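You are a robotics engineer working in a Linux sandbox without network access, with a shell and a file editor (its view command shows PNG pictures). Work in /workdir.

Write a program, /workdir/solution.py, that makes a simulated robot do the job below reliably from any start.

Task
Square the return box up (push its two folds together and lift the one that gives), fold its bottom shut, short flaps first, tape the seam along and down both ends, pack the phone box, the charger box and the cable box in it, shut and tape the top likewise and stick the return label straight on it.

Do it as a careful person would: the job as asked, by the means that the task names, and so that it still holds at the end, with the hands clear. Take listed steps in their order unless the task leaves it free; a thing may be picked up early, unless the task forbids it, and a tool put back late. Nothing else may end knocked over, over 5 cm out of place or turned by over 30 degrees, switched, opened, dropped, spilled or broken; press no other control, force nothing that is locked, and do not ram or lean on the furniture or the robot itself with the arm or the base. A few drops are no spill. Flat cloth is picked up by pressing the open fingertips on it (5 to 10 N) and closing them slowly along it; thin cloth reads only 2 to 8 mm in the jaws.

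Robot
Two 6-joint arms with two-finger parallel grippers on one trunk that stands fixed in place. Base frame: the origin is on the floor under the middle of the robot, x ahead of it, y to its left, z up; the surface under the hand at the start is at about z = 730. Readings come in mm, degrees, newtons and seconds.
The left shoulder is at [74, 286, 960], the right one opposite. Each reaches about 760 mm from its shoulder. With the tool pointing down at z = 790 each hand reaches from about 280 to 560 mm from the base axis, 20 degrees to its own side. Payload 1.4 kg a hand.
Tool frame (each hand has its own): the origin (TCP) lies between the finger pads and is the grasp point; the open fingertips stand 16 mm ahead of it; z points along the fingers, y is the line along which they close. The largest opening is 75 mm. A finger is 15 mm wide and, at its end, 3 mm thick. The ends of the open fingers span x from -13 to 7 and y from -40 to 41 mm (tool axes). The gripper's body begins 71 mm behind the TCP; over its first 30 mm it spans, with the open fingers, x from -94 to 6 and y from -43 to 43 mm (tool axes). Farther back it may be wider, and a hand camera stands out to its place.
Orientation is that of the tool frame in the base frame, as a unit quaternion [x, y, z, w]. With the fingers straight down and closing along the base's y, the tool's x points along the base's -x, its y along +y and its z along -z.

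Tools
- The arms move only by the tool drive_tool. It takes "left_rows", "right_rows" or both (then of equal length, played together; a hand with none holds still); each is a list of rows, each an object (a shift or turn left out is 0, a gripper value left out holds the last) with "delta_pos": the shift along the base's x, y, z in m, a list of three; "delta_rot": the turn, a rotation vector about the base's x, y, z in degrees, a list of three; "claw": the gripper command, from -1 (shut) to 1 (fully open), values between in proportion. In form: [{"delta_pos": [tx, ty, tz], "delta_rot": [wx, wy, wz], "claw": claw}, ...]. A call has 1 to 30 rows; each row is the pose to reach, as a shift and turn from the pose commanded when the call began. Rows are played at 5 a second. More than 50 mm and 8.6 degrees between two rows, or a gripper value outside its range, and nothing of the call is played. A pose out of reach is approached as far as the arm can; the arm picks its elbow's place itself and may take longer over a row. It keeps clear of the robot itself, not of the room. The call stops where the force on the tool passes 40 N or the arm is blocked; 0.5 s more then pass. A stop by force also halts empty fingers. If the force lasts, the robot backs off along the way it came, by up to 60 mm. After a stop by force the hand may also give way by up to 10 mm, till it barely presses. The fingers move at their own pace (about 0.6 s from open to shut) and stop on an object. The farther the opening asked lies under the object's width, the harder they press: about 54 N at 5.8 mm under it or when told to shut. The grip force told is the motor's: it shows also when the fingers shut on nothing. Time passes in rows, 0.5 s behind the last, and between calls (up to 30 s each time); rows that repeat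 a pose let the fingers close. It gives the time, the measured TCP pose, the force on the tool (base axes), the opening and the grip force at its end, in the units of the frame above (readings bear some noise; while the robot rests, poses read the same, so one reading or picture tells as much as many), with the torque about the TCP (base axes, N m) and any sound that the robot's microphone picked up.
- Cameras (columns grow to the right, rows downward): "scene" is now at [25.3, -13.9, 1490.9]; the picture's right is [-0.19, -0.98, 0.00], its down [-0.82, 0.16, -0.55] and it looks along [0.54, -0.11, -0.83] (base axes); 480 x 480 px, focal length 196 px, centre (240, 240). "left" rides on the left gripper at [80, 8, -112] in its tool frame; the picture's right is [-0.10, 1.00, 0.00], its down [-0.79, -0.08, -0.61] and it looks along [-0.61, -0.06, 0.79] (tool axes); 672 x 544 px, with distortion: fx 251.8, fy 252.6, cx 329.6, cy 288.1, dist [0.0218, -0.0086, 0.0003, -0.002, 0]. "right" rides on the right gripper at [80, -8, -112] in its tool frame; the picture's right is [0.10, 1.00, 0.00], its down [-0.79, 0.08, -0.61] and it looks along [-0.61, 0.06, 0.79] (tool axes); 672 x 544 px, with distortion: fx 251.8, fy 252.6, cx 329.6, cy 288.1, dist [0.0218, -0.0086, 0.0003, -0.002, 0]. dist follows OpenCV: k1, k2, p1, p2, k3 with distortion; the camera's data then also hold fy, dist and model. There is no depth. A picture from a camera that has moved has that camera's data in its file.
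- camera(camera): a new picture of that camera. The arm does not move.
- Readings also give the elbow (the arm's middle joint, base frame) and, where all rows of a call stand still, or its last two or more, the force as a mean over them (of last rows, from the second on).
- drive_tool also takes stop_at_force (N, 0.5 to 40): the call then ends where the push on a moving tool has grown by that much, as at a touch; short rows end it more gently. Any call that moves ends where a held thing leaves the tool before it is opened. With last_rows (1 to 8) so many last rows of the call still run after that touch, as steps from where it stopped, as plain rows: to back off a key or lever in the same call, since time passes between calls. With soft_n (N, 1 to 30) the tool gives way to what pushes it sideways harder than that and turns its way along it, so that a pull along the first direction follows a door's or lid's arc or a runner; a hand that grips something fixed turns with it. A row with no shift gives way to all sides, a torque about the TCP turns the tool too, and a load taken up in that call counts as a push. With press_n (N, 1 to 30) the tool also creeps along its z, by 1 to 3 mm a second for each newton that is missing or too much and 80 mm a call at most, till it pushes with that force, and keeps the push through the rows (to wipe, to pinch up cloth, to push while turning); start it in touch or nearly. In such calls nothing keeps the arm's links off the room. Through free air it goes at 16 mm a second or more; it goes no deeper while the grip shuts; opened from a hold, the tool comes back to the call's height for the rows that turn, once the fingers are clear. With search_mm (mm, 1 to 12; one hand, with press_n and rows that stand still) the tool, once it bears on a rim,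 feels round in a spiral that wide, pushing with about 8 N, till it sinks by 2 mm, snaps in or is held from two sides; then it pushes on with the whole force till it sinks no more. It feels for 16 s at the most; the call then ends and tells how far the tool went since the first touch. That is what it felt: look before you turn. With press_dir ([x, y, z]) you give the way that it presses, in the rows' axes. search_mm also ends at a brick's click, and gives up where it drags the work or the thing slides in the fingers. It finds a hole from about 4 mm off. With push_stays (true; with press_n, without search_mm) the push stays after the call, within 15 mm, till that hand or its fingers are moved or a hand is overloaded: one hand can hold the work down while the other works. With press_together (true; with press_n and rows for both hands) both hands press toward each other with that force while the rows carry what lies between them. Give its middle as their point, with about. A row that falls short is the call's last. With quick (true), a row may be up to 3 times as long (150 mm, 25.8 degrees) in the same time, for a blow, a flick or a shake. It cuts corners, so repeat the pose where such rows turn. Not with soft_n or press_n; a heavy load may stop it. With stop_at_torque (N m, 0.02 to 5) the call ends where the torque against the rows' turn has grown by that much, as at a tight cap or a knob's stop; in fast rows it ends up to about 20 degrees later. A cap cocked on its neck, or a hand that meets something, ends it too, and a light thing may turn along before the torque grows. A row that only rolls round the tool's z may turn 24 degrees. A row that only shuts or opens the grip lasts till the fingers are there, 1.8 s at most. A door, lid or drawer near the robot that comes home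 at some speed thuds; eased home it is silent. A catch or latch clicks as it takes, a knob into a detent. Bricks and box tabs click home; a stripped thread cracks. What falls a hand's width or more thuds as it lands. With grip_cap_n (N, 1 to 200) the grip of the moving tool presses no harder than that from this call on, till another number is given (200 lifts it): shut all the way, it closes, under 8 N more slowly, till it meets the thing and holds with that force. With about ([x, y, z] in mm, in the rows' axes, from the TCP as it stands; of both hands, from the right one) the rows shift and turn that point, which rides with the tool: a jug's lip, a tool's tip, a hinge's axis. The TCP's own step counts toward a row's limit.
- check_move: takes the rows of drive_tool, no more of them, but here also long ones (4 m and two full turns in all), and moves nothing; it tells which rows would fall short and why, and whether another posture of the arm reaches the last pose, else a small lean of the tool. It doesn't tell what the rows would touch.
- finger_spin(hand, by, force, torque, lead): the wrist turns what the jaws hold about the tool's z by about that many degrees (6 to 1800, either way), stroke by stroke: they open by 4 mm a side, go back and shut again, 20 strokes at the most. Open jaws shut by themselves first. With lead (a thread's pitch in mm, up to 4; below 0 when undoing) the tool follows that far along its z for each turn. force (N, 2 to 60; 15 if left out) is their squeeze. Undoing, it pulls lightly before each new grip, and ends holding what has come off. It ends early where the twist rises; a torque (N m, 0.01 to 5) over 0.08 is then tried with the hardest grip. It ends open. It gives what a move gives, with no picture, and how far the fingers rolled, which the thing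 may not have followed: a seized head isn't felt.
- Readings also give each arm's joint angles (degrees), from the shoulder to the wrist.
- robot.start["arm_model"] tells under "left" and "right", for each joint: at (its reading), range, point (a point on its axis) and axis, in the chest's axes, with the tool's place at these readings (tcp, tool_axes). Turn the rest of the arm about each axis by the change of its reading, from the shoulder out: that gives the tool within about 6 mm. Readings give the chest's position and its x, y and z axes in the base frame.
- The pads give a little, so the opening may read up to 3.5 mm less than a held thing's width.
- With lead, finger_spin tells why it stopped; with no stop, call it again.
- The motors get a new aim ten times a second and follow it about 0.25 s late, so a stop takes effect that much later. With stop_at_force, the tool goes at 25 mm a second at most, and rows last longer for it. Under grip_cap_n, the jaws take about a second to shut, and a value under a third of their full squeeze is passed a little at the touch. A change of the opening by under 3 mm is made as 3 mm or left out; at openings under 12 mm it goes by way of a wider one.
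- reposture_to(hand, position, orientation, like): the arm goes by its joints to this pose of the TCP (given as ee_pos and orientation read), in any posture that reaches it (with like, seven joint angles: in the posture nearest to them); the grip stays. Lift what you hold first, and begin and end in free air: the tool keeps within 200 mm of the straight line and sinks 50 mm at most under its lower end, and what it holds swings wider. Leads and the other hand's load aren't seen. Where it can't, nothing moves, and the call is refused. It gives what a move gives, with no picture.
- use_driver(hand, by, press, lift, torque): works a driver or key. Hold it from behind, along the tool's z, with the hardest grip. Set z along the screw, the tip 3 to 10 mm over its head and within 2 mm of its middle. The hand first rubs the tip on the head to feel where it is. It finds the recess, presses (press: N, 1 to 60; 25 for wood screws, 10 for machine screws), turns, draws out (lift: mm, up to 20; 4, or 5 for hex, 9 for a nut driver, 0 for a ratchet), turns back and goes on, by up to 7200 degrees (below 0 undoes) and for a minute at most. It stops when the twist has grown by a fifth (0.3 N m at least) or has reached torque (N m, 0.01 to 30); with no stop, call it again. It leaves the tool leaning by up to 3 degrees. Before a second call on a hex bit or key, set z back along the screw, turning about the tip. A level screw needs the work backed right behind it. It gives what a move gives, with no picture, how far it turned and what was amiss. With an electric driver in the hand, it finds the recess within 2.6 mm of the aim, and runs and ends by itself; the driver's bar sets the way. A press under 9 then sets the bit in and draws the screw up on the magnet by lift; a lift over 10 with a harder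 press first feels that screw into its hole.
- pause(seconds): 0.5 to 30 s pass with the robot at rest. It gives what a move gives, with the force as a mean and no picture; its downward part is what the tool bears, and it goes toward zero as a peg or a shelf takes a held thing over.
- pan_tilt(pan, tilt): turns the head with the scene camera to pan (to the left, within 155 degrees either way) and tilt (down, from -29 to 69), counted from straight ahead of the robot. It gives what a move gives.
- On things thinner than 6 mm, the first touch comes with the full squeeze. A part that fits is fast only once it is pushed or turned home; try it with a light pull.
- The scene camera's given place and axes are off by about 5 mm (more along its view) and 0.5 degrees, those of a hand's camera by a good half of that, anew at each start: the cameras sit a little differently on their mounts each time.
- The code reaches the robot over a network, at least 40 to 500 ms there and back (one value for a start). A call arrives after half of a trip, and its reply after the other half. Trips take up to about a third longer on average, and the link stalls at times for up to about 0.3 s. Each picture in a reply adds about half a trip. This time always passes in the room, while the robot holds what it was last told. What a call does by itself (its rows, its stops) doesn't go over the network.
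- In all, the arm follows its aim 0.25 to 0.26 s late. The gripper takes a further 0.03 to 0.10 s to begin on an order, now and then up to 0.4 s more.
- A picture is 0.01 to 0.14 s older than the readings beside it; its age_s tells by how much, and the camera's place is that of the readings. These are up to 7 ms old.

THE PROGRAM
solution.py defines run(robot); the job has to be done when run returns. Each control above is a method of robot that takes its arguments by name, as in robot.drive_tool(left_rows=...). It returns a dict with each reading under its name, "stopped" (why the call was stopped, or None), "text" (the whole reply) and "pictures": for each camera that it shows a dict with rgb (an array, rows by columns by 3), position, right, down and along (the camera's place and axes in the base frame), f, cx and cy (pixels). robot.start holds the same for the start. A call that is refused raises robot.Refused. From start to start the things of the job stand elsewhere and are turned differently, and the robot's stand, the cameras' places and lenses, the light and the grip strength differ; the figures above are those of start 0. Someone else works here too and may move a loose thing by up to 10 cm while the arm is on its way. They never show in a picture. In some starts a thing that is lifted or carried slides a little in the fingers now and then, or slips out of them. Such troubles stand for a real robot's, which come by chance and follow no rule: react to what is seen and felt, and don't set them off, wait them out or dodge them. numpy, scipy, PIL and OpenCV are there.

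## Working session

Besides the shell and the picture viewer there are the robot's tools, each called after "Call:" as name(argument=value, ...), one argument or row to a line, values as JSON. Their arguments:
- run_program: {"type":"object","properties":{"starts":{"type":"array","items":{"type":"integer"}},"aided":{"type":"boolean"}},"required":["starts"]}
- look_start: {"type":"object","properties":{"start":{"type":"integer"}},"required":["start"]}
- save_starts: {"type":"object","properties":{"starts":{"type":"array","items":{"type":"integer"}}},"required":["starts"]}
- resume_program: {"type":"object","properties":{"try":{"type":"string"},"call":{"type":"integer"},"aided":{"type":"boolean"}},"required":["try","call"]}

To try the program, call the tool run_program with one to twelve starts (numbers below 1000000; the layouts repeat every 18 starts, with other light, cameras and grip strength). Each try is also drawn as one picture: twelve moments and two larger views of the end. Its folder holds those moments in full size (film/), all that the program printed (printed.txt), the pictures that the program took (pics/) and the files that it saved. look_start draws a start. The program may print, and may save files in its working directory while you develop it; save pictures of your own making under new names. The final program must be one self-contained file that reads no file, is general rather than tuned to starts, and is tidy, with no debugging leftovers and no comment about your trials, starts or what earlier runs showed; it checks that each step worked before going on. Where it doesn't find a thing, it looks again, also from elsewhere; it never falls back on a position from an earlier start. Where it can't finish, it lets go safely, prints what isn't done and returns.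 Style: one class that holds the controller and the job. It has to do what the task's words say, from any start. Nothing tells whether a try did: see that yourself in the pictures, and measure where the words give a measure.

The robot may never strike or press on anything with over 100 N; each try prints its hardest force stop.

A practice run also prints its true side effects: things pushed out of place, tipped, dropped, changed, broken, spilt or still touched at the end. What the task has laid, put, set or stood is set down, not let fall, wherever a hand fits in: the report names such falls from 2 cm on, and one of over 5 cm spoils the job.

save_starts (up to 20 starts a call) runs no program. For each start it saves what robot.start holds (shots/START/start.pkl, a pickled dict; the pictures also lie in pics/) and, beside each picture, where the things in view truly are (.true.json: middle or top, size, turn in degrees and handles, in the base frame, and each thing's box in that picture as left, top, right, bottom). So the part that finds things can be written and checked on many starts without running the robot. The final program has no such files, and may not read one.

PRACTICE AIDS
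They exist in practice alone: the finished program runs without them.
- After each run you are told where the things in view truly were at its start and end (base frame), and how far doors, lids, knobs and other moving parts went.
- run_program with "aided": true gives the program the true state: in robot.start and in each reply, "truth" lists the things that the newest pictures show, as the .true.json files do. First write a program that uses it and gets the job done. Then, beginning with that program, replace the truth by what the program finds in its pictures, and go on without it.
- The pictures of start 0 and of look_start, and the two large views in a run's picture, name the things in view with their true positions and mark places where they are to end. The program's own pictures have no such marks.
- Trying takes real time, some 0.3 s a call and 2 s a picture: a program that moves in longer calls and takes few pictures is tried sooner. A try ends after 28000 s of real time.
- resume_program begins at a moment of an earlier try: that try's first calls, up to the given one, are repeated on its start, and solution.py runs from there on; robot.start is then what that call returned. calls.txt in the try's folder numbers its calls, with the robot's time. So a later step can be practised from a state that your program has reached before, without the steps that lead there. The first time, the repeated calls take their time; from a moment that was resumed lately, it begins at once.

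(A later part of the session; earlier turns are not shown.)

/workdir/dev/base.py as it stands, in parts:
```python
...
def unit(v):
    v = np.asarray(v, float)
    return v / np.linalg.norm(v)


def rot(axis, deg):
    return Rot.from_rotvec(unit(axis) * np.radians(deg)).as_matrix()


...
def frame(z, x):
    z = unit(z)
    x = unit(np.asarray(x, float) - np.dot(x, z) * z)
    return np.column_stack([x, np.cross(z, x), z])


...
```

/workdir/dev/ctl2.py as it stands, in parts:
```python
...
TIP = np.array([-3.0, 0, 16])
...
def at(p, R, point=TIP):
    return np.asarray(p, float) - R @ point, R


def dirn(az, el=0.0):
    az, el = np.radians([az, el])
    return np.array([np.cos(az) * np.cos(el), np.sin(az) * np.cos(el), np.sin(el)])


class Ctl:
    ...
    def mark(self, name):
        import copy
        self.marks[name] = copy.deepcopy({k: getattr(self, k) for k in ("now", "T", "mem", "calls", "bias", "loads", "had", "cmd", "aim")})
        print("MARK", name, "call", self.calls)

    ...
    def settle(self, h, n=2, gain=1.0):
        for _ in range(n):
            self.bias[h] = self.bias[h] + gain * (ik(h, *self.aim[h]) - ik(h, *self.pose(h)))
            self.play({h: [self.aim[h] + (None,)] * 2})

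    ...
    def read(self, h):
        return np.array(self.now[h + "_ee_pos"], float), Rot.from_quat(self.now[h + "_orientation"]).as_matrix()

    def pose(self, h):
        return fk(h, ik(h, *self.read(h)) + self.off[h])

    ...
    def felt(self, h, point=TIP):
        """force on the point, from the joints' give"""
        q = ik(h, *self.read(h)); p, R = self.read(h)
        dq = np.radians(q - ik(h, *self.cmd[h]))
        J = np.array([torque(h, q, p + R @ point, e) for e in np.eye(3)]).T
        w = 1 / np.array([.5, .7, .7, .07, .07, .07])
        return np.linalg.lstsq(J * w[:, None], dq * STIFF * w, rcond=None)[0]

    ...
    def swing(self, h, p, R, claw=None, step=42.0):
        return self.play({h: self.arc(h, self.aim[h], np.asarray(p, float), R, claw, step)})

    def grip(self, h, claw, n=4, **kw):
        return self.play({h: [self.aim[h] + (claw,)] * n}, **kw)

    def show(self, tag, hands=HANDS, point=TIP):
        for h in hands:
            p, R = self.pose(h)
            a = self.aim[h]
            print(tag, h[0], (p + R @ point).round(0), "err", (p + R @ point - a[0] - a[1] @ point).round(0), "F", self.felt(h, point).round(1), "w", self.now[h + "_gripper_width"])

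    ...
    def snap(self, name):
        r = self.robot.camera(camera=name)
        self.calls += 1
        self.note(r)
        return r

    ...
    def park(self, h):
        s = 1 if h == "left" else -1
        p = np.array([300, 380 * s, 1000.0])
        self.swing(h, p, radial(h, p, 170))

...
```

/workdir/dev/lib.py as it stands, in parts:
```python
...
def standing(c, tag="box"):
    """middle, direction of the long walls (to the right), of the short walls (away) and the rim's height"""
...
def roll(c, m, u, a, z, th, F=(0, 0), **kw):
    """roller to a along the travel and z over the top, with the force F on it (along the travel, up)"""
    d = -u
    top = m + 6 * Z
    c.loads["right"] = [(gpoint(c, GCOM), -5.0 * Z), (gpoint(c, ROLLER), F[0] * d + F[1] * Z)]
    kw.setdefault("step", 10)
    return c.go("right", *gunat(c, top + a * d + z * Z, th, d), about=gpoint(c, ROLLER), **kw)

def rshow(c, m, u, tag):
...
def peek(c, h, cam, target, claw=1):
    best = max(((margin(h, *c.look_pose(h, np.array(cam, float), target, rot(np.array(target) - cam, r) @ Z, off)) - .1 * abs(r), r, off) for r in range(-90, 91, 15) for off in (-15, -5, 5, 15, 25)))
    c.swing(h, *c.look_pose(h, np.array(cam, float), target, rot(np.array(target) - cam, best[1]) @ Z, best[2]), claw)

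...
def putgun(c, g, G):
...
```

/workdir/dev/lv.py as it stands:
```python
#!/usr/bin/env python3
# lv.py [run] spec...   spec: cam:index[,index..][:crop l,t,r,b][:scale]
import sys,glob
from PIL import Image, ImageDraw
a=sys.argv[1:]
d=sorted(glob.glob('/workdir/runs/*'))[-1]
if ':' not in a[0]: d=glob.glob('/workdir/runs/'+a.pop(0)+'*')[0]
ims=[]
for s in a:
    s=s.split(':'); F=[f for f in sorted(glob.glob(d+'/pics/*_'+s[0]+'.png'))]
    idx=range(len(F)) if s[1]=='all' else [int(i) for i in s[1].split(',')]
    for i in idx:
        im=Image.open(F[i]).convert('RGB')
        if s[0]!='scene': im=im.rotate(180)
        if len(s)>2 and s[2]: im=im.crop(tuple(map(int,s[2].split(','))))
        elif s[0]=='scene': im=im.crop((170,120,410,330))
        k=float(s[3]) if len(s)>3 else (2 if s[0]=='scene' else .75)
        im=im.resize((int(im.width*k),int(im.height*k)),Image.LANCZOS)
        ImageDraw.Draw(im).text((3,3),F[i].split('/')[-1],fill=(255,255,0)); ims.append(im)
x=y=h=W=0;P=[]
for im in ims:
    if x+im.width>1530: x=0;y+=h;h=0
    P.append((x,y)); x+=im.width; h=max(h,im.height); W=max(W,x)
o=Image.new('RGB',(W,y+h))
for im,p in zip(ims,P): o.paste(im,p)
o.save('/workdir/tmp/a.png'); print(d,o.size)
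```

Call:
resume_program(
  try="082_start7",
  call=404,
  aided=true,
)

```text
start 7: the program ran to its end; ended at 722 s after 10 calls; force stops 0; side effects: none; picture: runs/083_start7/film.png
truly, at the start (base frame, mm): return box middle [505.0, -211.0, 732.0], turned -106.0 degrees; phone box middle [645.0, 193.0, 745.0], turned 156.0 degrees; return box inside top [467.0, -199.0, 803.0], turned -106.0 degrees; charger box middle [359.0, 53.0, 747.0], turned -37.0 degrees; cable box middle [525.0, 16.0, 743.0], turned -146.0 degrees; return label middle [647.0, 22.0, 805.0], turned -92.0 degrees; return box front bottom flap middle [427.0, -188.0, 732.0], turned to 0.0 degrees (shut 90.0, open 0.0); return box left bottom flap middle [438.0, -165.0, 738.0], turned to 0.0 degrees (shut 90.0, open 0.0); return box back bottom flap middle [388.0, -322.0, 741.0], turned to 0.0 degrees (shut 90.0, open 0.0); return box left wall middle [512.0, -187.0, 738.0], turned to 2.0 degrees (shut 90.0, open 0.0); return box back wall middle [466.0, -345.0, 741.0], turned to 178.0 degrees (shut 90.0, open 0.0); return box left top flap middle [587.0, -209.0, 738.0], turned to 0.0 degrees (shut 90.0, open 0.0); return box front top flap middle [583.0, -234.0, 732.0], turned to 0.0 degrees (shut 90.0, open 0.0); return box back top flap middle [544.0, -368.0, 741.0], turned to 0.0 degrees (shut 90.0, open 0.0); label feeder middle [673.0, 21.0, 767.0], turned -92.0 degrees
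truly, at the end (base frame, mm): return box middle [514.0, -126.0, 777.0], turned -56.0 degrees; charger box middle [360.0, 295.0, 747.0], turned 80.0 degrees; cable box middle [503.0, 304.0, 743.0], turned 89.0 degrees; return label middle [647.0, 22.0, 805.0], turned -92.0 degrees; label feeder middle [673.0, 21.0, 767.0], turned -92.0 degrees; return box front top flap middle [484.0, -146.0, 823.0], turned to 90.1 degrees (shut 90.0, open 0.0); return box left top flap middle [420.0, -115.0, 819.0], turned to 89.8 degrees (shut 90.0, open 0.0); return box left wall middle [400.0, -85.0, 777.0], turned to 89.8 degrees (shut 90.0, open 0.0); red tape gun middle [398.0, -474.0, 759.0], turned 48.0 degrees; return box back top flap middle [424.0, -186.0, 823.0], turned to 90.0 degrees (shut 90.0, open 0.0); return box right top flap middle [488.0, -217.0, 819.0], turned to 89.8 degrees (shut 90.0, open 0.0); return box back wall middle [394.0, -206.0, 777.0], turned to 90.2 degrees (shut 90.0, open 0.0); return box right wall middle [508.0, -246.0, 777.0], turned to 89.8 degrees (shut 90.0, open 0.0); box leaflet middle [776.0, -274.0, 863.0], turned -89.0 degrees
truly, parts that move: return box front bottom flap turns from 90 (shut) to 0 (open) degrees: 0 at the start, 0 to 90 on the way, 90 at the end; return box left bottom flap turns from 90 (shut) to 0 (open) degrees: 0 at the start, 0 to 89.7 on the way, 89.7 at the end; return box back bottom flap turns from 90 (shut) to 0 (open) degrees: 0 at the start, 0 to 90 on the way, 90 at the end; return box left wall turns from 90 (shut) to 0 (open) degrees: 2 at the start, 2 to 89.9 on the way, 89.8 at the end; return box back wall turns from 90 (shut) to 0 (open) degrees: 178 at the start, 90.1 to 178 on the way, 90.2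 at the end; return box left top flap turns from 90 (shut) to 0 (open) degrees: 0 at the start, 0 to 90 on the way, 89.8 at the end; return box front top flap turns from 90 (shut) to 0 (open) degrees: 0 at the start, 0 to 90.2 on the way, 90.1 at the end; return box back top flap turns from 90 (shut) to 0 (open) degrees: 0 at the start, 0 to 90.3 on the way, 90 at the end
box #405 [ 454. -166.  777.] u az -56 el -0 v [ 0. -0.  1.] walls 90 90 90 bot lrfb 90 ? 90 90 top 90 90 90 90
```

```bash
cd /workdir/dev; ./lv.py left:-3:130,130,560,480:1.7 right:-1:130,130,560,480:1.7 left:-2,-1:130,130,560,480:1.7
```

```text
/workdir/runs/083_start7 (1462, 1190)
```

View /workdir/tmp/a.png

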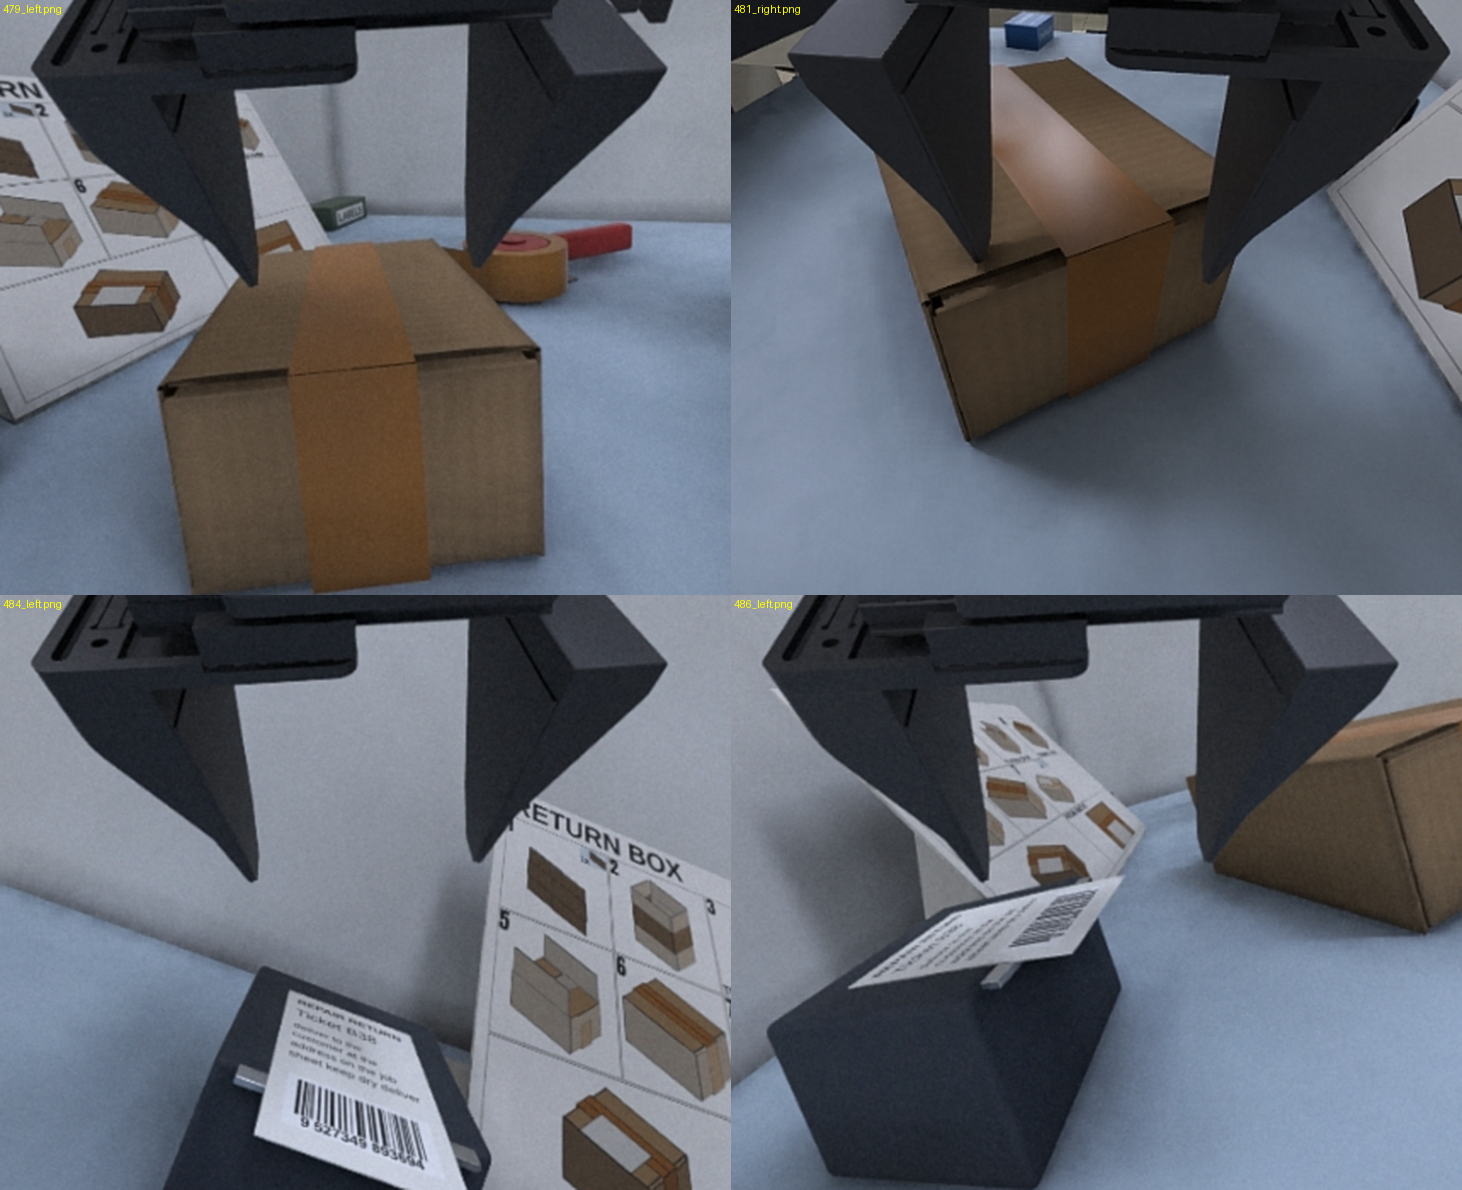

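```bash
cd /workdir/dev; cat > e44.py <<'EOF'
START, RESUME = 7, ("082_start7", "ready")

def go(c, robot):
    fake = type(robot).__name__ == "Fake"
    if fake: c.mem["expect"], c.mem["expect_u"] = np.array([454, -166, 820.]), dirn(-56)
    m, u, w = standing(c)
    m = m - 14 * w
    roll(c, m, u, -135, -60, -20, step=25)
    roll(c, m, u, -113, -66, -20, step=5)
    roll(c, m, u, -112, -66, -20, (-4.5, 0), n=6); rshow(c, m, u, "press")
    for z in range(-62, -15, 5):
        roll(c, m, u, -112, z, -20, (-4.5, -1.5)); rshow(c, m, u, "up")
    roll(c, m, u, -125, -18, -20, n=4); rshow(c, m, u, "off")
    roll(c, m, u, -150, -10, -20, n=4); rshow(c, m, u, "off")
    roll(c, m, u, -190, 10, -20, n=4); rshow(c, m, u, "off")
    putgun(c, np.array([399, -473, 759.0]), rot(Z, 49))
    c.park("right")
    peek(c, "right", m + 200 * u - 70 * w + 110 * Z, m + 95 * u - 40 * Z); c.snap("right")
EOF
./mk e44.py
```

```text
calls 24 OK
```

Call:
resume_program(
  try="082_start7",
  call=356,
  aided=true,
)

```text
start 7: the program ran to its end; ended at 667 s after 26 calls; force stops 0; side effects: wc carton back top is still touched; wc carton front top is still touched; picture: runs/084_start7/film.png
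truly, at the start (base frame, mm): return box middle [505.0, -211.0, 732.0], turned -106.0 degrees; phone box middle [645.0, 193.0, 745.0], turned 156.0 degrees; return box inside top [467.0, -199.0, 803.0], turned -106.0 degrees; charger box middle [359.0, 53.0, 747.0], turned -37.0 degrees; cable box middle [525.0, 16.0, 743.0], turned -146.0 degrees; return label middle [647.0, 22.0, 805.0], turned -92.0 degrees; return box front bottom flap middle [427.0, -188.0, 732.0], turned to 0.0 degrees (shut 90.0, open 0.0); return box left bottom flap middle [438.0, -165.0, 738.0], turned to 0.0 degrees (shut 90.0, open 0.0); return box back bottom flap middle [388.0, -322.0, 741.0], turned to 0.0 degrees (shut 90.0, open 0.0); return box left wall middle [512.0, -187.0, 738.0], turned to 2.0 degrees (shut 90.0, open 0.0); return box back wall middle [466.0, -345.0, 741.0], turned to 178.0 degrees (shut 90.0, open 0.0); return box left top flap middle [587.0, -209.0, 738.0], turned to 0.0 degrees (shut 90.0, open 0.0); return box front top flap middle [583.0, -234.0, 732.0], turned to 0.0 degrees (shut 90.0, open 0.0); return box back top flap middle [544.0, -368.0, 741.0], turned to 0.0 degrees (shut 90.0, open 0.0); label feeder middle [673.0, 21.0, 767.0], turned -92.0 degrees
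truly, at the end (base frame, mm): return box middle [514.0, -126.0, 777.0], turned -56.0 degrees; charger box middle [360.0, 295.0, 747.0], turned 80.0 degrees; return label middle [647.0, 22.0, 805.0], turned -92.0 degrees; return box left top flap middle [420.0, -115.0, 819.0], turned to 90.0 degrees (shut 90.0, open 0.0); return box right top flap middle [488.0, -217.0, 819.0], turned to 90.0 degrees (shut 90.0, open 0.0); return box left wall middle [400.0, -85.0, 777.0], turned to 89.8 degrees (shut 90.0, open 0.0); return box right wall middle [508.0, -246.0, 777.0], turned to 89.8 degrees (shut 90.0, open 0.0); return box front top flap middle [484.0, -146.0, 823.0], turned to 90.1 degrees (shut 90.0, open 0.0); return box back top flap middle [424.0, -186.0, 823.0], turned to 90.3 degrees (shut 90.0, open 0.0); return box left bottom flap middle [420.0, -115.0, 735.0], turned to 89.7 degrees (shut 90.0, open 0.0); return box back wall middle [394.0, -206.0, 777.0], turned to 90.2 degrees (shut 90.0, open 0.0); return box front bottom flap middle [484.0, -146.0, 732.0], turned to 90.0 degrees (shut 90.0, open 0.0); return box back bottom flap middle [424.0, -186.0, 732.0], turned to 90.0 degrees (shut 90.0, open 0.0); red tape gun middle [404.0, -471.0, 759.0], turned 48.0 degrees; box leaflet middle [776.0, -274.0, 863.0], turned -89.0 degrees; label feeder middle [673.0, 21.0, 767.0], turned -92.0 degrees
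truly, parts that move: return box front bottom flap turns from 90 (shut) to 0 (open) degrees: 0 at the start, 0 to 90 on the way, 90 at the end; return box left bottom flap turns from 90 (shut) to 0 (open) degrees: 0 at the start, 0 to 89.7 on the way, 89.7 at the end; return box back bottom flap turns from 90 (shut) to 0 (open) degrees: 0 at the start, 0 to 90 on the way, 90 at the end; return box left wall turns from 90 (shut) to 0 (open) degrees: 2 at the start, 2 to 89.9 on the way, 89.8 at the end; return box back wall turns from 90 (shut) to 0 (open) degrees: 178 at the start, 90.1 to 178 on the way, 90.2 at the end; return box left top flap turns from 90 (shut) to 0 (open) degrees: 0 at the start, 0 to 90 on the way, 90 at the end; return box front top flap turns from 90 (shut) to 0 (open) degrees: 0 at the start, 0 to 90.1 on the way, 90.1 at the end; return box back top flap turns from 90 (shut) to 0 (open) degrees: 0 at the start, 0 to 90.3 on the way, 90.3 at the end
box #357 [ 455. -166.  777.] u az -56 el 0 v [-0.  0.  1.] walls 90 90 90 bot lrfb 90 ? 90 90 top 90 90 90 90
press a -111 z -64 side -2 th -20 F [-4.5  1.1  0.3] w 21.9
up a -111 z -58 side -3 th -20 F [-4.4 -0.1 -0.5] w 21.9
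up a -111 z -53 side -3 th -20 F [-4.4 -0.1 -0.8] w 21.9
up a -111 z -47 side -3 th -20 F [-4.4  0.  -0.5] w 21.9
up a -111 z -42 side -4 th -20 F [-4.3 -0.1 -0.8] w 21.9
up a -110 z -37 side -4 th -20 F [-4.3 -0.2 -0.6] w 21.9
up a -110 z -32 side -4 th -20 F [-4.3 -0.2 -0.8] w 21.9
up a -110 z -26 side -4 th -20 F [-4.4  0.1 -0.8] w 21.9
up a -110 z -22 side -4 th -20 F [-4.3 -0.2 -0.9] w 21.9
up a -110 z -16 side -3 th -20 F [-4.4 -0.1 -0.3] w 21.9
up a -110 z -12 side -3 th -20 F [-4.3 -0.1 -0.8] w 21.9
off a -126 z -12 side -4 th -19 F [ 0.   0.3 -0.5] w 21.9
off a -151 z -4 side -3 th -19 F [-0.1  0.9 -0. ] w 21.9
off a -190 z 16 side -5 th -19 F [ 0.1  1.1 -1.7] w 21.9
```

```bash
cd /workdir/dev; ./lv.py right:-1:200,150,480,420:3
```

```text
/workdir/runs/084_start7 (840, 810)
```

View /workdir/tmp/a.png

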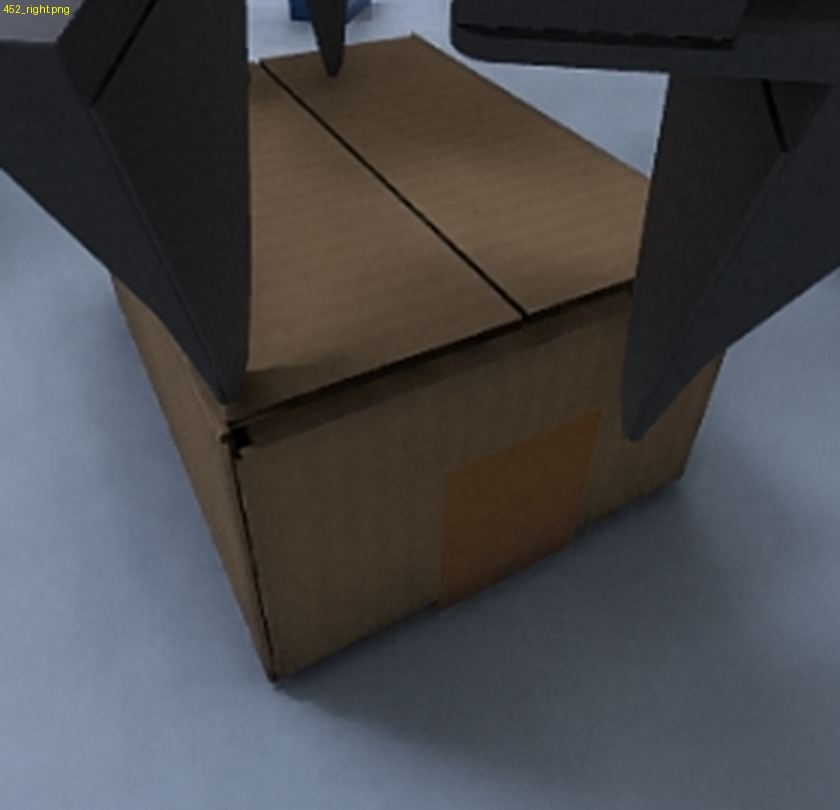

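```bash
cd /workdir/dev; sed -i 's/m = m - 14 \* w/m = m - 6 * w/' e44.py; ./mk e44.py
```

```text
calls 24 OK
```

Call:
resume_program(
  try="082_start7",
  call=356,
  aided=true,
)

```text
start 7: the program ran to its end; ended at 667 s after 26 calls; force stops 0; side effects: wc carton back top is still touched; wc carton front top is still touched; picture: runs/085_start7/film.png
truly, at the start (base frame, mm): return box middle [505.0, -211.0, 732.0], turned -106.0 degrees; phone box middle [645.0, 193.0, 745.0], turned 156.0 degrees; return box inside top [467.0, -199.0, 803.0], turned -106.0 degrees; charger box middle [359.0, 53.0, 747.0], turned -37.0 degrees; cable box middle [525.0, 16.0, 743.0], turned -146.0 degrees; return label middle [647.0, 22.0, 805.0], turned -92.0 degrees; return box front bottom flap middle [427.0, -188.0, 732.0], turned to 0.0 degrees (shut 90.0, open 0.0); return box left bottom flap middle [438.0, -165.0, 738.0], turned to 0.0 degrees (shut 90.0, open 0.0); return box back bottom flap middle [388.0, -322.0, 741.0], turned to 0.0 degrees (shut 90.0, open 0.0); return box left wall middle [512.0, -187.0, 738.0], turned to 2.0 degrees (shut 90.0, open 0.0); return box back wall middle [466.0, -345.0, 741.0], turned to 178.0 degrees (shut 90.0, open 0.0); return box left top flap middle [587.0, -209.0, 738.0], turned to 0.0 degrees (shut 90.0, open 0.0); return box front top flap middle [583.0, -234.0, 732.0], turned to 0.0 degrees (shut 90.0, open 0.0); return box back top flap middle [544.0, -368.0, 741.0], turned to 0.0 degrees (shut 90.0, open 0.0); label feeder middle [673.0, 21.0, 767.0], turned -92.0 degrees
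truly, at the end (base frame, mm): return box middle [514.0, -126.0, 777.0], turned -56.0 degrees; charger box middle [360.0, 295.0, 747.0], turned 80.0 degrees; return label middle [647.0, 22.0, 805.0], turned -92.0 degrees; return box left top flap middle [420.0, -115.0, 819.0], turned to 90.0 degrees (shut 90.0, open 0.0); return box right top flap middle [488.0, -216.0, 819.0], turned to 90.0 degrees (shut 90.0, open 0.0); return box left wall middle [400.0, -85.0, 777.0], turned to 89.8 degrees (shut 90.0, open 0.0); return box right wall middle [508.0, -246.0, 777.0], turned to 89.8 degrees (shut 90.0, open 0.0); return box front top flap middle [484.0, -145.0, 823.0], turned to 90.1 degrees (shut 90.0, open 0.0); return box back top flap middle [424.0, -186.0, 823.0], turned to 90.3 degrees (shut 90.0, open 0.0); return box left bottom flap middle [420.0, -115.0, 735.0], turned to 89.7 degrees (shut 90.0, open 0.0); return box back wall middle [394.0, -206.0, 777.0], turned to 90.1 degrees (shut 90.0, open 0.0); return box back bottom flap middle [424.0, -186.0, 732.0], turned to 90.0 degrees (shut 90.0, open 0.0); red tape gun middle [398.0, -475.0, 759.0], turned 48.0 degrees; box leaflet middle [776.0, -274.0, 863.0], turned -89.0 degrees; label feeder middle [673.0, 21.0, 767.0], turned -92.0 degrees
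truly, parts that move: return box front bottom flap turns from 90 (shut) to 0 (open) degrees: 0 at the start, 0 to 0 on the way, 0 at the end; return box left bottom flap turns from 90 (shut) to 0 (open) degrees: 0 at the start, 0 to 89.7 on the way, 89.7 at the end; return box back bottom flap turns from 90 (shut) to 0 (open) degrees: 0 at the start, 0 to 90 on the way, 90 at the end; return box left wall turns from 90 (shut) to 0 (open) degrees: 2 at the start, 2 to 89.8 on the way, 89.8 at the end; return box back wall turns from 90 (shut) to 0 (open) degrees: 178 at the start, 90.1 to 178 on the way, 90.1 at the end; return box left top flap turns from 90 (shut) to 0 (open) degrees: 0 at the start, 0 to 90 on the way, 90 at the end; return box front top flap turns from 90 (shut) to 0 (open) degrees: 0 at the start, 0 to 90.1 on the way, 90.1 at the end; return box back top flap turns from 90 (shut) to 0 (open) degrees: 0 at the start, 0 to 90.3 on the way, 90.3 at the end
box #357 [ 455. -166.  777.] u az -56 el -0 v [ 0. -0.  1.] walls 90 90 ? bot lrfb 90 ? ? ? top 90 ? 90 90
heard rip
press a -111 z -63 side -2 th -20 F [-4.5  1.1  0.1] w 21.9
up a -111 z -57 side -2 th -20 F [-4.6 -0.4  0.7] w 21.9
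heard rip
up a -111 z -51 side -2 th -20 F [-4.5 -0.3  0.3] w 21.9
heard snap, rip
up a -110 z -44 side -4 th -20 F [-4.4  0.3 -0.5] w 21.9
up a -110 z -41 side -4 th -20 F [-4.3  0.2 -1.1] w 21.9
heard rip
up a -110 z -37 side -5 th -20 F [-4.2  0.1 -1.5] w 21.9
up a -111 z -31 side -5 th -20 F [-4.3  0.3 -1.5] w 21.9
up a -110 z -27 side -5 th -20 F [-4.2  0.1 -1.5] w 21.9
up a -110 z -21 side -5 th -20 F [-4.2  0.1 -1.3] w 21.9
heard rip
up a -110 z -16 side -4 th -20 F [-4.3  0.1 -0.9] w 21.9
up a -110 z -12 side -4 th -20 F [-4.2 -0.  -1.3] w 21.9
off a -127 z -13 side -4 th -19 F [ 0.   0.5 -1. ] w 21.9
off a -150 z -4 side -4 th -20 F [ 0.1  1.1 -1.1] w 21.9
off a -191 z 15 side -3 th -19 F [-0.1  0.3 -0.1] w 21.9
heard snap
```

```bash
cd /workdir/dev; ./lv.py right:-1:200,150,480,420:3
```

```text
/workdir/runs/085_start7 (840, 810)
```

View /workdir/tmp/a.png

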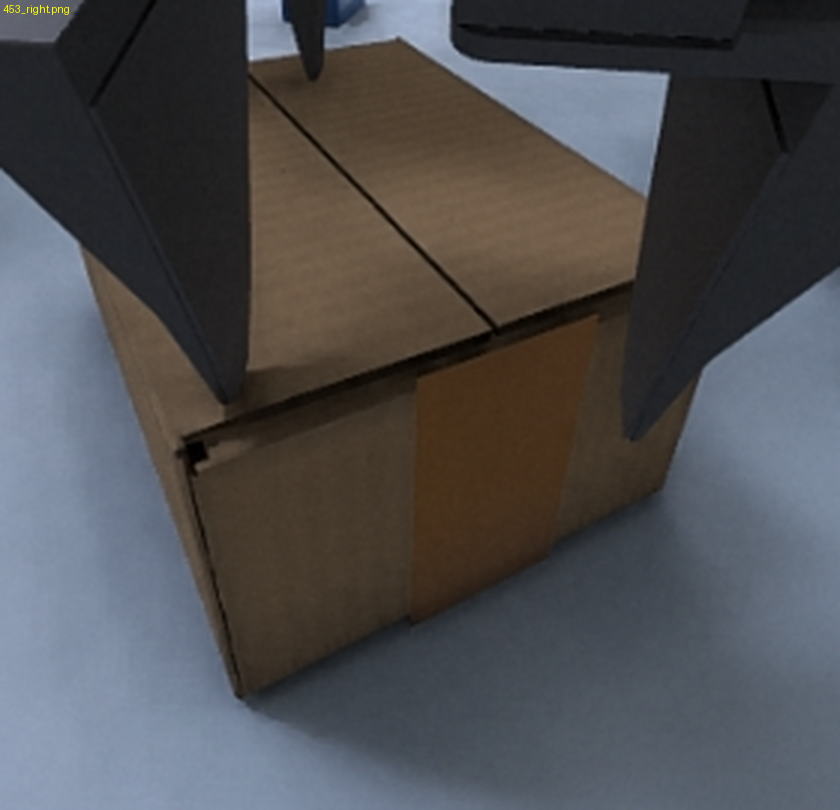

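```bash
cd /workdir/dev; cat >> lib.py <<'EOF'

def shove(c, m, u, to, az):
    h = "right"
    def hand(m, u, z):
        return at(m + (6 + z) * Z, frame(-Z + 0.15 * X, -np.cross(Z, u)))
    c.swing(h, *hand(m, u, 60), 1)
    c.go(h, *hand(m, u, 4), step=20)
    c.loads[h] = [(TIP, 4 * Z)]
    c.go(h, *hand(m, u, 0), n=4)
    m2, u2 = np.r_[to, m[2]], dirn(az)
    c.loads[h] = [(TIP, 4 * Z - 2 * unit(m2 - m))]
    c.go(h, *hand(m2, u2, 0), step=10)
    c.loads[h] = []
    c.go(h, *hand(m2, u2, 0), n=3)
    c.go(h, *hand(m2, u2, 80))
    c.mem["expect"] = m2; c.mem["expect_u"] = u2

def labeltool(d, pitch, side=1):
    z = d * np.cos(np.radians(pitch)) - Z * np.sin(np.radians(pitch))
    return frame(z, side * np.cross(Z, d))

def labelshow(c, tag):
    t = c.T["return label"]
    p, R = c.pose("left")
    print(tag, {k: v for k, v in t.items() if k not in ("name", "box")}, "in tool", (R.T @ (np.array(t["centre"]) - p)).round(0), "w", c.now["left_gripper_width"], "F", c.felt("left").round(1))
EOF
cat > e45.py <<'EOF'
START, RESUME = 7, ("082_start7", "taped")

def go(c, robot):
    fake = type(robot).__name__ == "Fake"
    if fake: c.mem["expect"], c.mem["expect_u"] = np.array([454, -166, 820.]), dirn(-56)
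    m, u, w = standing(c)
    shove(c, m, u, (430, -260), -60)
    t = c.T["return label"]
    L, d = np.array(t["centre"], float), dirn(t["yaw"] + 90)
    peek(c, "right", L + [-120, -230, 110], L - 70 * d)
    m, u, w = standing(c)
    h = "left"
    R = labeltool(d, 10, 1)
    e = L - 57 * d
    c.swing(h, *at(e - 50 * d + 60 * Z, R), -0.4)
    c.go(h, *at(e - 25 * d, R), step=20); c.settle(h, 1); c.show("before", [h])
    c.mark("before")
    c.go(h, *at(e + 18 * d - 1 * Z, R), step=8); c.show("in", [h]); c.snap("right"); c.snap("left"); labelshow(c, "in")
    c.grip(h, -1, 5, grip_cap_n=200); c.snap("right"); labelshow(c, "shut")
    for k, (a, z) in enumerate(((-5, 10), (-30, 20), (-70, 25), (-120, 35), (-130, 80))):
        c.go(h, *at(e + (18 + a) * d + z * Z, R), step=8); c.snap("right"); labelshow(c, "pull%d" % k)
    c.snap("left")
    c.mark("label")
EOF
./mk e45.py
```

```text
8 go:933 {'apart': 2}
9 go:934 go:272 {'apart': 4}
10 go:934 settle:167 {'apart': 7}
11 go:936 go:272 {'apart': 1}
12 go:937 {'apart': 4}
13 go:939 go:272 {'apart': 4}
14 go:939 go:272 {'apart': 1}
15 go:939 go:272 {'apart': 4}
16 go:939 go:272 {'slab': 6}
17 go:939 go:272 {'slab': 5}
calls 17 OK
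```

```bash
cd /workdir/dev; sed -i 's/L + \[-120, -230, 110\]/L + [-70, -290, 130]/' e45.py; sed -i 's/(-120, 35), (-130, 80)/(-100, 35), (-100, 80)/' e45.py;  ./mk e45.py
```

```text
calls 17 OK
```

Call:
resume_program(
  try="082_start7",
  call=404,
  aided=true,
)

```text
start 7: the program ran to its end; ended at 741 s after 28 calls; force stops 0; side effects: wc label is still touched; picture: runs/086_start7/film.png
truly, at the start (base frame, mm): return box middle [505.0, -211.0, 732.0], turned -106.0 degrees; phone box middle [645.0, 193.0, 745.0], turned 156.0 degrees; return box inside top [467.0, -199.0, 803.0], turned -106.0 degrees; charger box middle [359.0, 53.0, 747.0], turned -37.0 degrees; cable box middle [525.0, 16.0, 743.0], turned -146.0 degrees; return label middle [647.0, 22.0, 805.0], turned -92.0 degrees; return box front bottom flap middle [427.0, -188.0, 732.0], turned to 0.0 degrees (shut 90.0, open 0.0); return box left bottom flap middle [438.0, -165.0, 738.0], turned to 0.0 degrees (shut 90.0, open 0.0); return box back bottom flap middle [388.0, -322.0, 741.0], turned to 0.0 degrees (shut 90.0, open 0.0); return box left wall middle [512.0, -187.0, 738.0], turned to 2.0 degrees (shut 90.0, open 0.0); return box back wall middle [466.0, -345.0, 741.0], turned to 178.0 degrees (shut 90.0, open 0.0); return box left top flap middle [587.0, -209.0, 738.0], turned to 0.0 degrees (shut 90.0, open 0.0); return box front top flap middle [583.0, -234.0, 732.0], turned to 0.0 degrees (shut 90.0, open 0.0); return box back top flap middle [544.0, -368.0, 741.0], turned to 0.0 degrees (shut 90.0, open 0.0); label feeder middle [673.0, 21.0, 767.0], turned -92.0 degrees
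truly, at the end (base frame, mm): return box middle [489.0, -188.0, 777.0], turned -46.0 degrees; charger box middle [360.0, 295.0, 747.0], turned 80.0 degrees; cable box middle [503.0, 304.0, 743.0], turned 89.0 degrees; return label middle [545.0, 31.0, 861.0], turned -92.0 degrees; return box front top flap middle [463.0, -213.0, 823.0], turned to 90.1 degrees (shut 90.0, open 0.0); return box left top flap middle [395.0, -194.0, 819.0], turned to 89.8 degrees (shut 90.0, open 0.0); return box back top flap middle [412.0, -263.0, 823.0], turned to 90.1 degrees (shut 90.0, open 0.0); label feeder middle [673.0, 21.0, 767.0], turned -92.0 degrees; return box left wall middle [370.0, -169.0, 777.0], turned to 89.8 degrees (shut 90.0, open 0.0); return box left bottom flap middle [395.0, -194.0, 735.0], turned to 89.7 degrees (shut 90.0, open 0.0); return box back wall middle [386.0, -288.0, 777.0], turned to 90.2 degrees (shut 90.0, open 0.0); box leaflet middle [776.0, -274.0, 863.0], turned -89.0 degrees; red tape gun middle [398.0, -474.0, 759.0], turned 48.0 degrees
truly, parts that move: return box front bottom flap turns from 90 (shut) to 0 (open) degrees: 0 at the start, 0 to 0 on the way, 0 at the end; return box left bottom flap turns from 90 (shut) to 0 (open) degrees: 0 at the start, 0 to 89.7 on the way, 89.7 at the end; return box back bottom flap turns from 90 (shut) to 0 (open) degrees: 0 at the start, 0 to 0 on the way, 0 at the end; return box left wall turns from 90 (shut) to 0 (open) degrees: 2 at the start, 2 to 89.8 on the way, 89.8 at the end; return box back wall turns from 90 (shut) to 0 (open) degrees: 178 at the start, 90.2 to 178 on the way, 90.2 at the end; return box left top flap turns from 90 (shut) to 0 (open) degrees: 0 at the start, 0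 to 89.8 on the way, 89.8 at the end; return box front top flap turns from 90 (shut) to 0 (open) degrees: 0 at the start, 0 to 90.2 on the way, 90.1 at the end; return box back top flap turns from 90 (shut) to 0 (open) degrees: 0 at the start, 0 to 90.1 on the way, 90.1 at the end
box #405 [ 454. -166.  777.] u az -56 el -0 v [-0. -0.  1.] walls 90 90 90 bot lrfb ? ? ? ? top 90 90 90 90
box #413 [ 437. -238.  777.] u az -46 el 0 v [0. 0. 1.] walls 90 90 90 bot lrfb ? ? ? ? top 90 90 90 90
before l [566.  24. 808.] err [ 1. -1.  3.] F [-1.   0.1  1.6] w 21.9
MARK before call 416
in l [609.  23. 806.] err [ 1. -0.  2.] F [-0.9  0.   1.4] w 21.9
in {'centre': [647.0, 22.0, 805.0], 'size': [76.0, 114.0, 0.0], 'yaw': -92.0, 'tilt': 0, 'foot_top_z': [804.0, 806.0]} in tool [-3.  6. 54.] w 21.9 F [-0.9  0.   1.4]
shut {'centre': [648.0, 22.0, 808.0], 'size': [76.0, 114.0, 0.0], 'yaw': -92.0, 'tilt': 0, 'foot_top_z': [805.0, 811.0]} in tool [-2.  3. 54.] w 0.3 F [-1.8  0.4  2.1]
pull0 {'centre': [643.0, 26.0, 808.0], 'size': [76.0, 114.0, 0.0], 'yaw': -92.0, 'tilt': 0, 'foot_top_z': [805.0, 812.0]} in tool [-1.  3. 54.] w 0.3 F [-0.4  0.3  1.6]
pull1 {'centre': [618.0, 27.0, 812.0], 'size': [76.0, 114.0, 0.0], 'yaw': -93.0, 'tilt': 8, 'foot_top_z': [805.0, 819.0]} in tool [-0.  1. 55.] w 0.3 F [0.8 0.  0.4]
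pull2 {'centre': [579.0, 30.0, 815.0], 'size': [76.0, 114.0, 0.0], 'yaw': -92.0, 'tilt': 11, 'foot_top_z': [805.0, 825.0]} in tool [ 1. -2. 56.] w 0.3 F [1.  0.  0.6]
pull3 {'centre': [545.0, 32.0, 814.0], 'size': [76.0, 114.0, 0.0], 'yaw': -92.0, 'tilt': 26, 'foot_top_z': [792.0, 836.0]} in tool [  2. -14.  54.] w 0.3 F [0.8 0.1 0.6]
pull4 {'centre': [545.0, 31.0, 861.0], 'size': [76.0, 114.0, 0.0], 'yaw': -92.0, 'tilt': 25, 'foot_top_z': [840.0, 882.0]} in tool [  1. -14.  53.] w 0.3 F [ 1.4 -0.1  1.5]
MARK label call 432
```

```bash
cd /workdir/dev; ./lv.py right:-7,-6,-5,-4,-3,-2,-1:150,200,450,420:1.25 left:-2,-1:150,120,480,400:1.1
```

```text
/workdir/runs/086_start7 (1500, 891)
```

View /workdir/tmp/a.png

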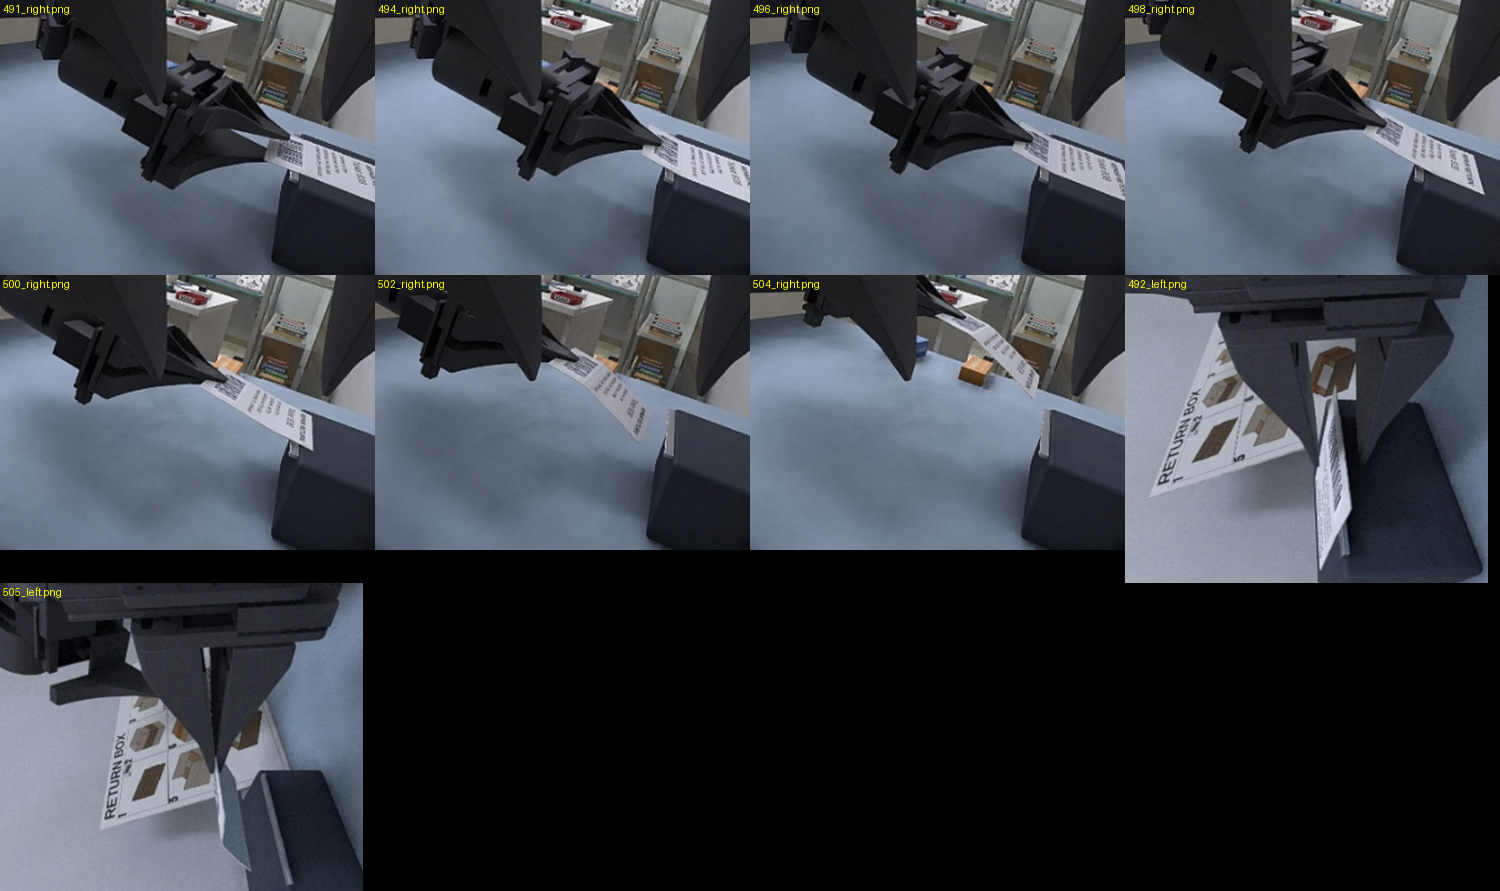

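```bash
cd /workdir/dev; cat > e46.py <<'EOF'
START, RESUME = 7, ("086_start7", "label")

def go(c, robot):
    fake = type(robot).__name__ == "Fake"
    if fake: c.mem["expect"], c.mem["expect_u"] = np.array([437, -238, 820.]), dirn(-46)
    h = "left"
    c.park("right")
    m, u, w = standing(c)
    top = m + 6 * Z
    def lab(tag):
        c.snap("right")
        t = c.T["return label"]
        print(tag, (np.array([u, w, Z]) @ (np.array(t["centre"]) - top)).round(0), "yaw", t["yaw"] + 90 - np.degrees(np.arctan2(u[1], u[0])).round(), "tilt", t["tilt"], t["foot_top_z"], "F", c.felt(h).round(1), c.now["left_gripper_width"])
    P = lambda a, z, pitch: at(top + a * u + z * Z, labeltool(u, pitch, 1))
    peek(c, "right", top + 170 * u - 150 * w + 110 * Z, top)
    c.go(h, *P(-55, 90, 8)); c.settle(h, 1); lab("over")
    for a, z, pitch in ((-45, 45, 8), (-45, 33, 8), (-49, 22, 14), (-52, 12, 21), (-53, 5, 26)):
        c.go(h, *P(a, z, pitch), step=5, turn=3, about=TIP); lab("z%d" % z)
    c.mark("laid")
    R = frame(-Z - 0.15 * u + 0.2 * w, -w)
    press = lambda a, z, b=0: at(top + a * u + b * w + z * Z, R)
    c.swing("right", *press(25, 60), -1)
    c.go("right", *press(25, 4), step=15)
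    c.loads["right"] = [(TIP, 5 * Z)]
    c.go("right", *press(25, 0), n=4); lab("pressed")
    c.go(h, *P(-53, 11, 26), -0.65, n=4); lab("open")
    for a, z in ((-63, 12), (-75, 14), (-95, 18), (-130, 40)):
        c.go(h, *P(a, z, 26), step=5); lab("back%d" % a)
    c.snap(h)
    c.mark("free")
EOF
./mk e46.py
```

```text
2 go:933 peek:639 {'mr': 5}
3 go:934 go:272 {'slab': -8}
4 go:934 settle:167 {'slab': -8}
5 go:936 go:272 {'slab': -30}
6 go:936 go:272 {'slab': -32}
7 go:936 go:272 {'slab': -28}
8 go:936 go:272 {'slab': -27}
9 go:936 go:272 {'slab': -15}
13 go:944 go:272 {'slab': -7}
14 go:946 go:272 {'slab': -6}
15 go:946 go:272 {'slab': -10}
16 go:946 go:272 {'slab': -16}
17 go:946 go:272 {'slab': -19}
calls 17 OK
```

```bash
cd /workdir/dev; python3 - <<'EOF'
s=open('e46.py').read()
s=s.replace("""    c.park("right")
    m, u, w = standing(c)
""","""    c.park("right")
    m, u, w = standing(c)
    shove(c, m, u, (485, -235), -75)
    c.park("right")
    m, u, w = standing(c)
""").replace("top + 170 * u - 150 * w + 110 * Z","top + 130 * u - 150 * w + 130 * Z")
open('e46.py','w').write(s)
EOF
./mk e46.py
```

```text
calls 24 OK
```

Call:
resume_program(
  try="086_start7",
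  call=432,
  aided=true,
)

```text
start 7: the program ran to its end; ended at 793 s after 39 calls; force stops 0; side effects: wc label is still touched; picture: runs/087_start7/film.png
truly, at the start (base frame, mm): return box middle [505.0, -211.0, 732.0], turned -106.0 degrees; phone box middle [645.0, 193.0, 745.0], turned 156.0 degrees; return box inside top [467.0, -199.0, 803.0], turned -106.0 degrees; charger box middle [359.0, 53.0, 747.0], turned -37.0 degrees; cable box middle [525.0, 16.0, 743.0], turned -146.0 degrees; return label middle [647.0, 22.0, 805.0], turned -92.0 degrees; return box front bottom flap middle [427.0, -188.0, 732.0], turned to 0.0 degrees (shut 90.0, open 0.0); return box left bottom flap middle [438.0, -165.0, 738.0], turned to 0.0 degrees (shut 90.0, open 0.0); return box back bottom flap middle [388.0, -322.0, 741.0], turned to 0.0 degrees (shut 90.0, open 0.0); return box left wall middle [512.0, -187.0, 738.0], turned to 2.0 degrees (shut 90.0, open 0.0); return box back wall middle [466.0, -345.0, 741.0], turned to 178.0 degrees (shut 90.0, open 0.0); return box left top flap middle [587.0, -209.0, 738.0], turned to 0.0 degrees (shut 90.0, open 0.0); return box front top flap middle [583.0, -234.0, 732.0], turned to 0.0 degrees (shut 90.0, open 0.0); return box back top flap middle [544.0, -368.0, 741.0], turned to 0.0 degrees (shut 90.0, open 0.0); label feeder middle [673.0, 21.0, 767.0], turned -92.0 degrees
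truly, at the end (base frame, mm): return box middle [542.0, -189.0, 777.0], turned -60.0 degrees; cable box middle [503.0, 304.0, 743.0], turned 89.0 degrees; return label middle [473.0, -212.0, 825.0], turned -150.0 degrees; return box right top flap middle [511.0, -278.0, 819.0], turned to 89.7 degrees (shut 90.0, open 0.0); return box back top flap middle [449.0, -244.0, 823.0], turned to 90.0 degrees (shut 90.0, open 0.0); return box front top flap middle [511.0, -207.0, 823.0], turned to 90.0 degrees (shut 90.0, open 0.0); return box left top flap middle [449.0, -173.0, 819.0], turned to 89.7 degrees (shut 90.0, open 0.0); return box back wall middle [418.0, -262.0, 777.0], turned to 90.2 degrees (shut 90.0, open 0.0); return box right wall middle [529.0, -309.0, 777.0], turned to 89.8 degrees (shut 90.0, open 0.0); return box left wall middle [431.0, -142.0, 777.0], turned to 89.8 degrees (shut 90.0, open 0.0); return box right bottom flap middle [511.0, -278.0, 735.0], turned to 89.7 degrees (shut 90.0, open 0.0); return box back bottom flap middle [449.0, -244.0, 732.0], turned to 90.0 degrees (shut 90.0, open 0.0); return box left bottom flap middle [449.0, -173.0, 735.0], turned to 89.7 degrees (shut 90.0, open 0.0); red tape gun middle [398.0, -474.0, 759.0], turned 48.0 degrees; box leaflet middle [776.0, -274.0, 863.0], turned -89.0 degrees; label feeder middle [673.0, 21.0, 767.0], turned -92.0 degrees
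truly, parts that move: return box front bottom flap turns from 90 (shut) to 0 (open) degrees: 0 at the start, 0 to 0 on the way, 0 at the end; return box left bottom flap turns from 90 (shut) to 0 (open) degrees: 0 at the start, 0 to 89.7 on the way, 89.7 at the end; return box back bottom flap turns from 90 (shut) to 0 (open) degrees: 0 at the start, 0 to 90 on the way, 90 at the end; return box left wall turns from 90 (shut) to 0 (open) degrees: 2 at the start, 2 to 89.8 on the way, 89.8 at the end; return box back wall turns from 90 (shut) to 0 (open) degrees: 178 at the start, 90.2 to 178 on the way, 90.2 at the end; return box left top flap turns from 90 (shut) to 0 (open) degrees: 0 at the start, 0 to 89.8 on the way, 89.7 at the end; return box front top flap turns from 90 (shut) to 0 (open) degrees: 0 at the start, 0 to 90.2 on the way, 90 at the end; return box back top flap turns from 90 (shut) to 0 (open) degrees: 0 at the start, 0 to 90.1 on the way, 90 at the end
box #434 [ 438. -238.  777.] u az -46 el -0 v [ 0. -0.  1.] walls 90 90 90 bot lrfb 90 ? ? ? top 90 90 90 90
box #442 [ 480. -225.  777.] u az -60 el -0 v [ 0. -0.  1.] walls 90 90 90 bot lrfb 90 ? ? ? top 90 90 90 90
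over [-22.   0.  66.] yaw 0.0 tilt 25 [871.0, 912.0] F [-2.1  2.6  1.1] 0.3
z45 [-13.   1.  19.] yaw 0.0 tilt 24 [825.0, 864.0] F [-1.1  1.5  0.7] 0.3
z33 [-11.   1.  14.] yaw 0.0 tilt 17 [825.0, 853.0] F [-1.4  2.   0.7] 0.3
z22 [-12.   0.   7.] yaw 0.0 tilt 7 [825.0, 840.0] F [ 0.1 -0.2  1. ] 0.3
z12 [-15.  -1.   7.] yaw -1.0 tilt 0 [825.0, 838.0] F [-0.7  0.2  2. ] 0.3
z5 [-12.   0.   8.] yaw -1.0 tilt 0 [825.0, 840.0] F [-0.1 -0.5  2.3] 0.3
MARK laid call 456
pressed [-12.   0.   8.] yaw 0.0 tilt 0 [825.0, 840.0] F [ 0.2 -0.7  2.2] 0.3
open [-13.  -0.   5.] yaw 0.0 tilt 0 [825.0, 834.0] F [ 2.9 -3.7  0. ] 13.2
back-63 [-14.   0.   3.] yaw 0.0 tilt 0 [825.0, 830.0] F [ 3.2 -3.9 -0.7] 13.2
back-75 [-14.   0.   0.] yaw 0.0 tilt 0 [825.0, 826.0] F [ 3.4 -3.8 -0.8] 13.2
back-95 [-14.   0.   0.] yaw 0.0 tilt 0 [825.0, 826.0] F [ 3.8 -3.9 -1.9] 13.2
back-130 [-14.   0.   0.] yaw 0.0 tilt 0 [825.0, 826.0] F [ 3.9 -3.9 -1.8] 13.2
MARK free call 471
```

```bash
cd /workdir/dev; ./lv.py right:-12,-11,-10,-9,-8,-7:200,190,460,420:1.4 right:-6,-5,-4,-3,-2,-1:150,170,410,400:1.4
```

```text
/workdir/runs/087_start7 (1456, 966)
```

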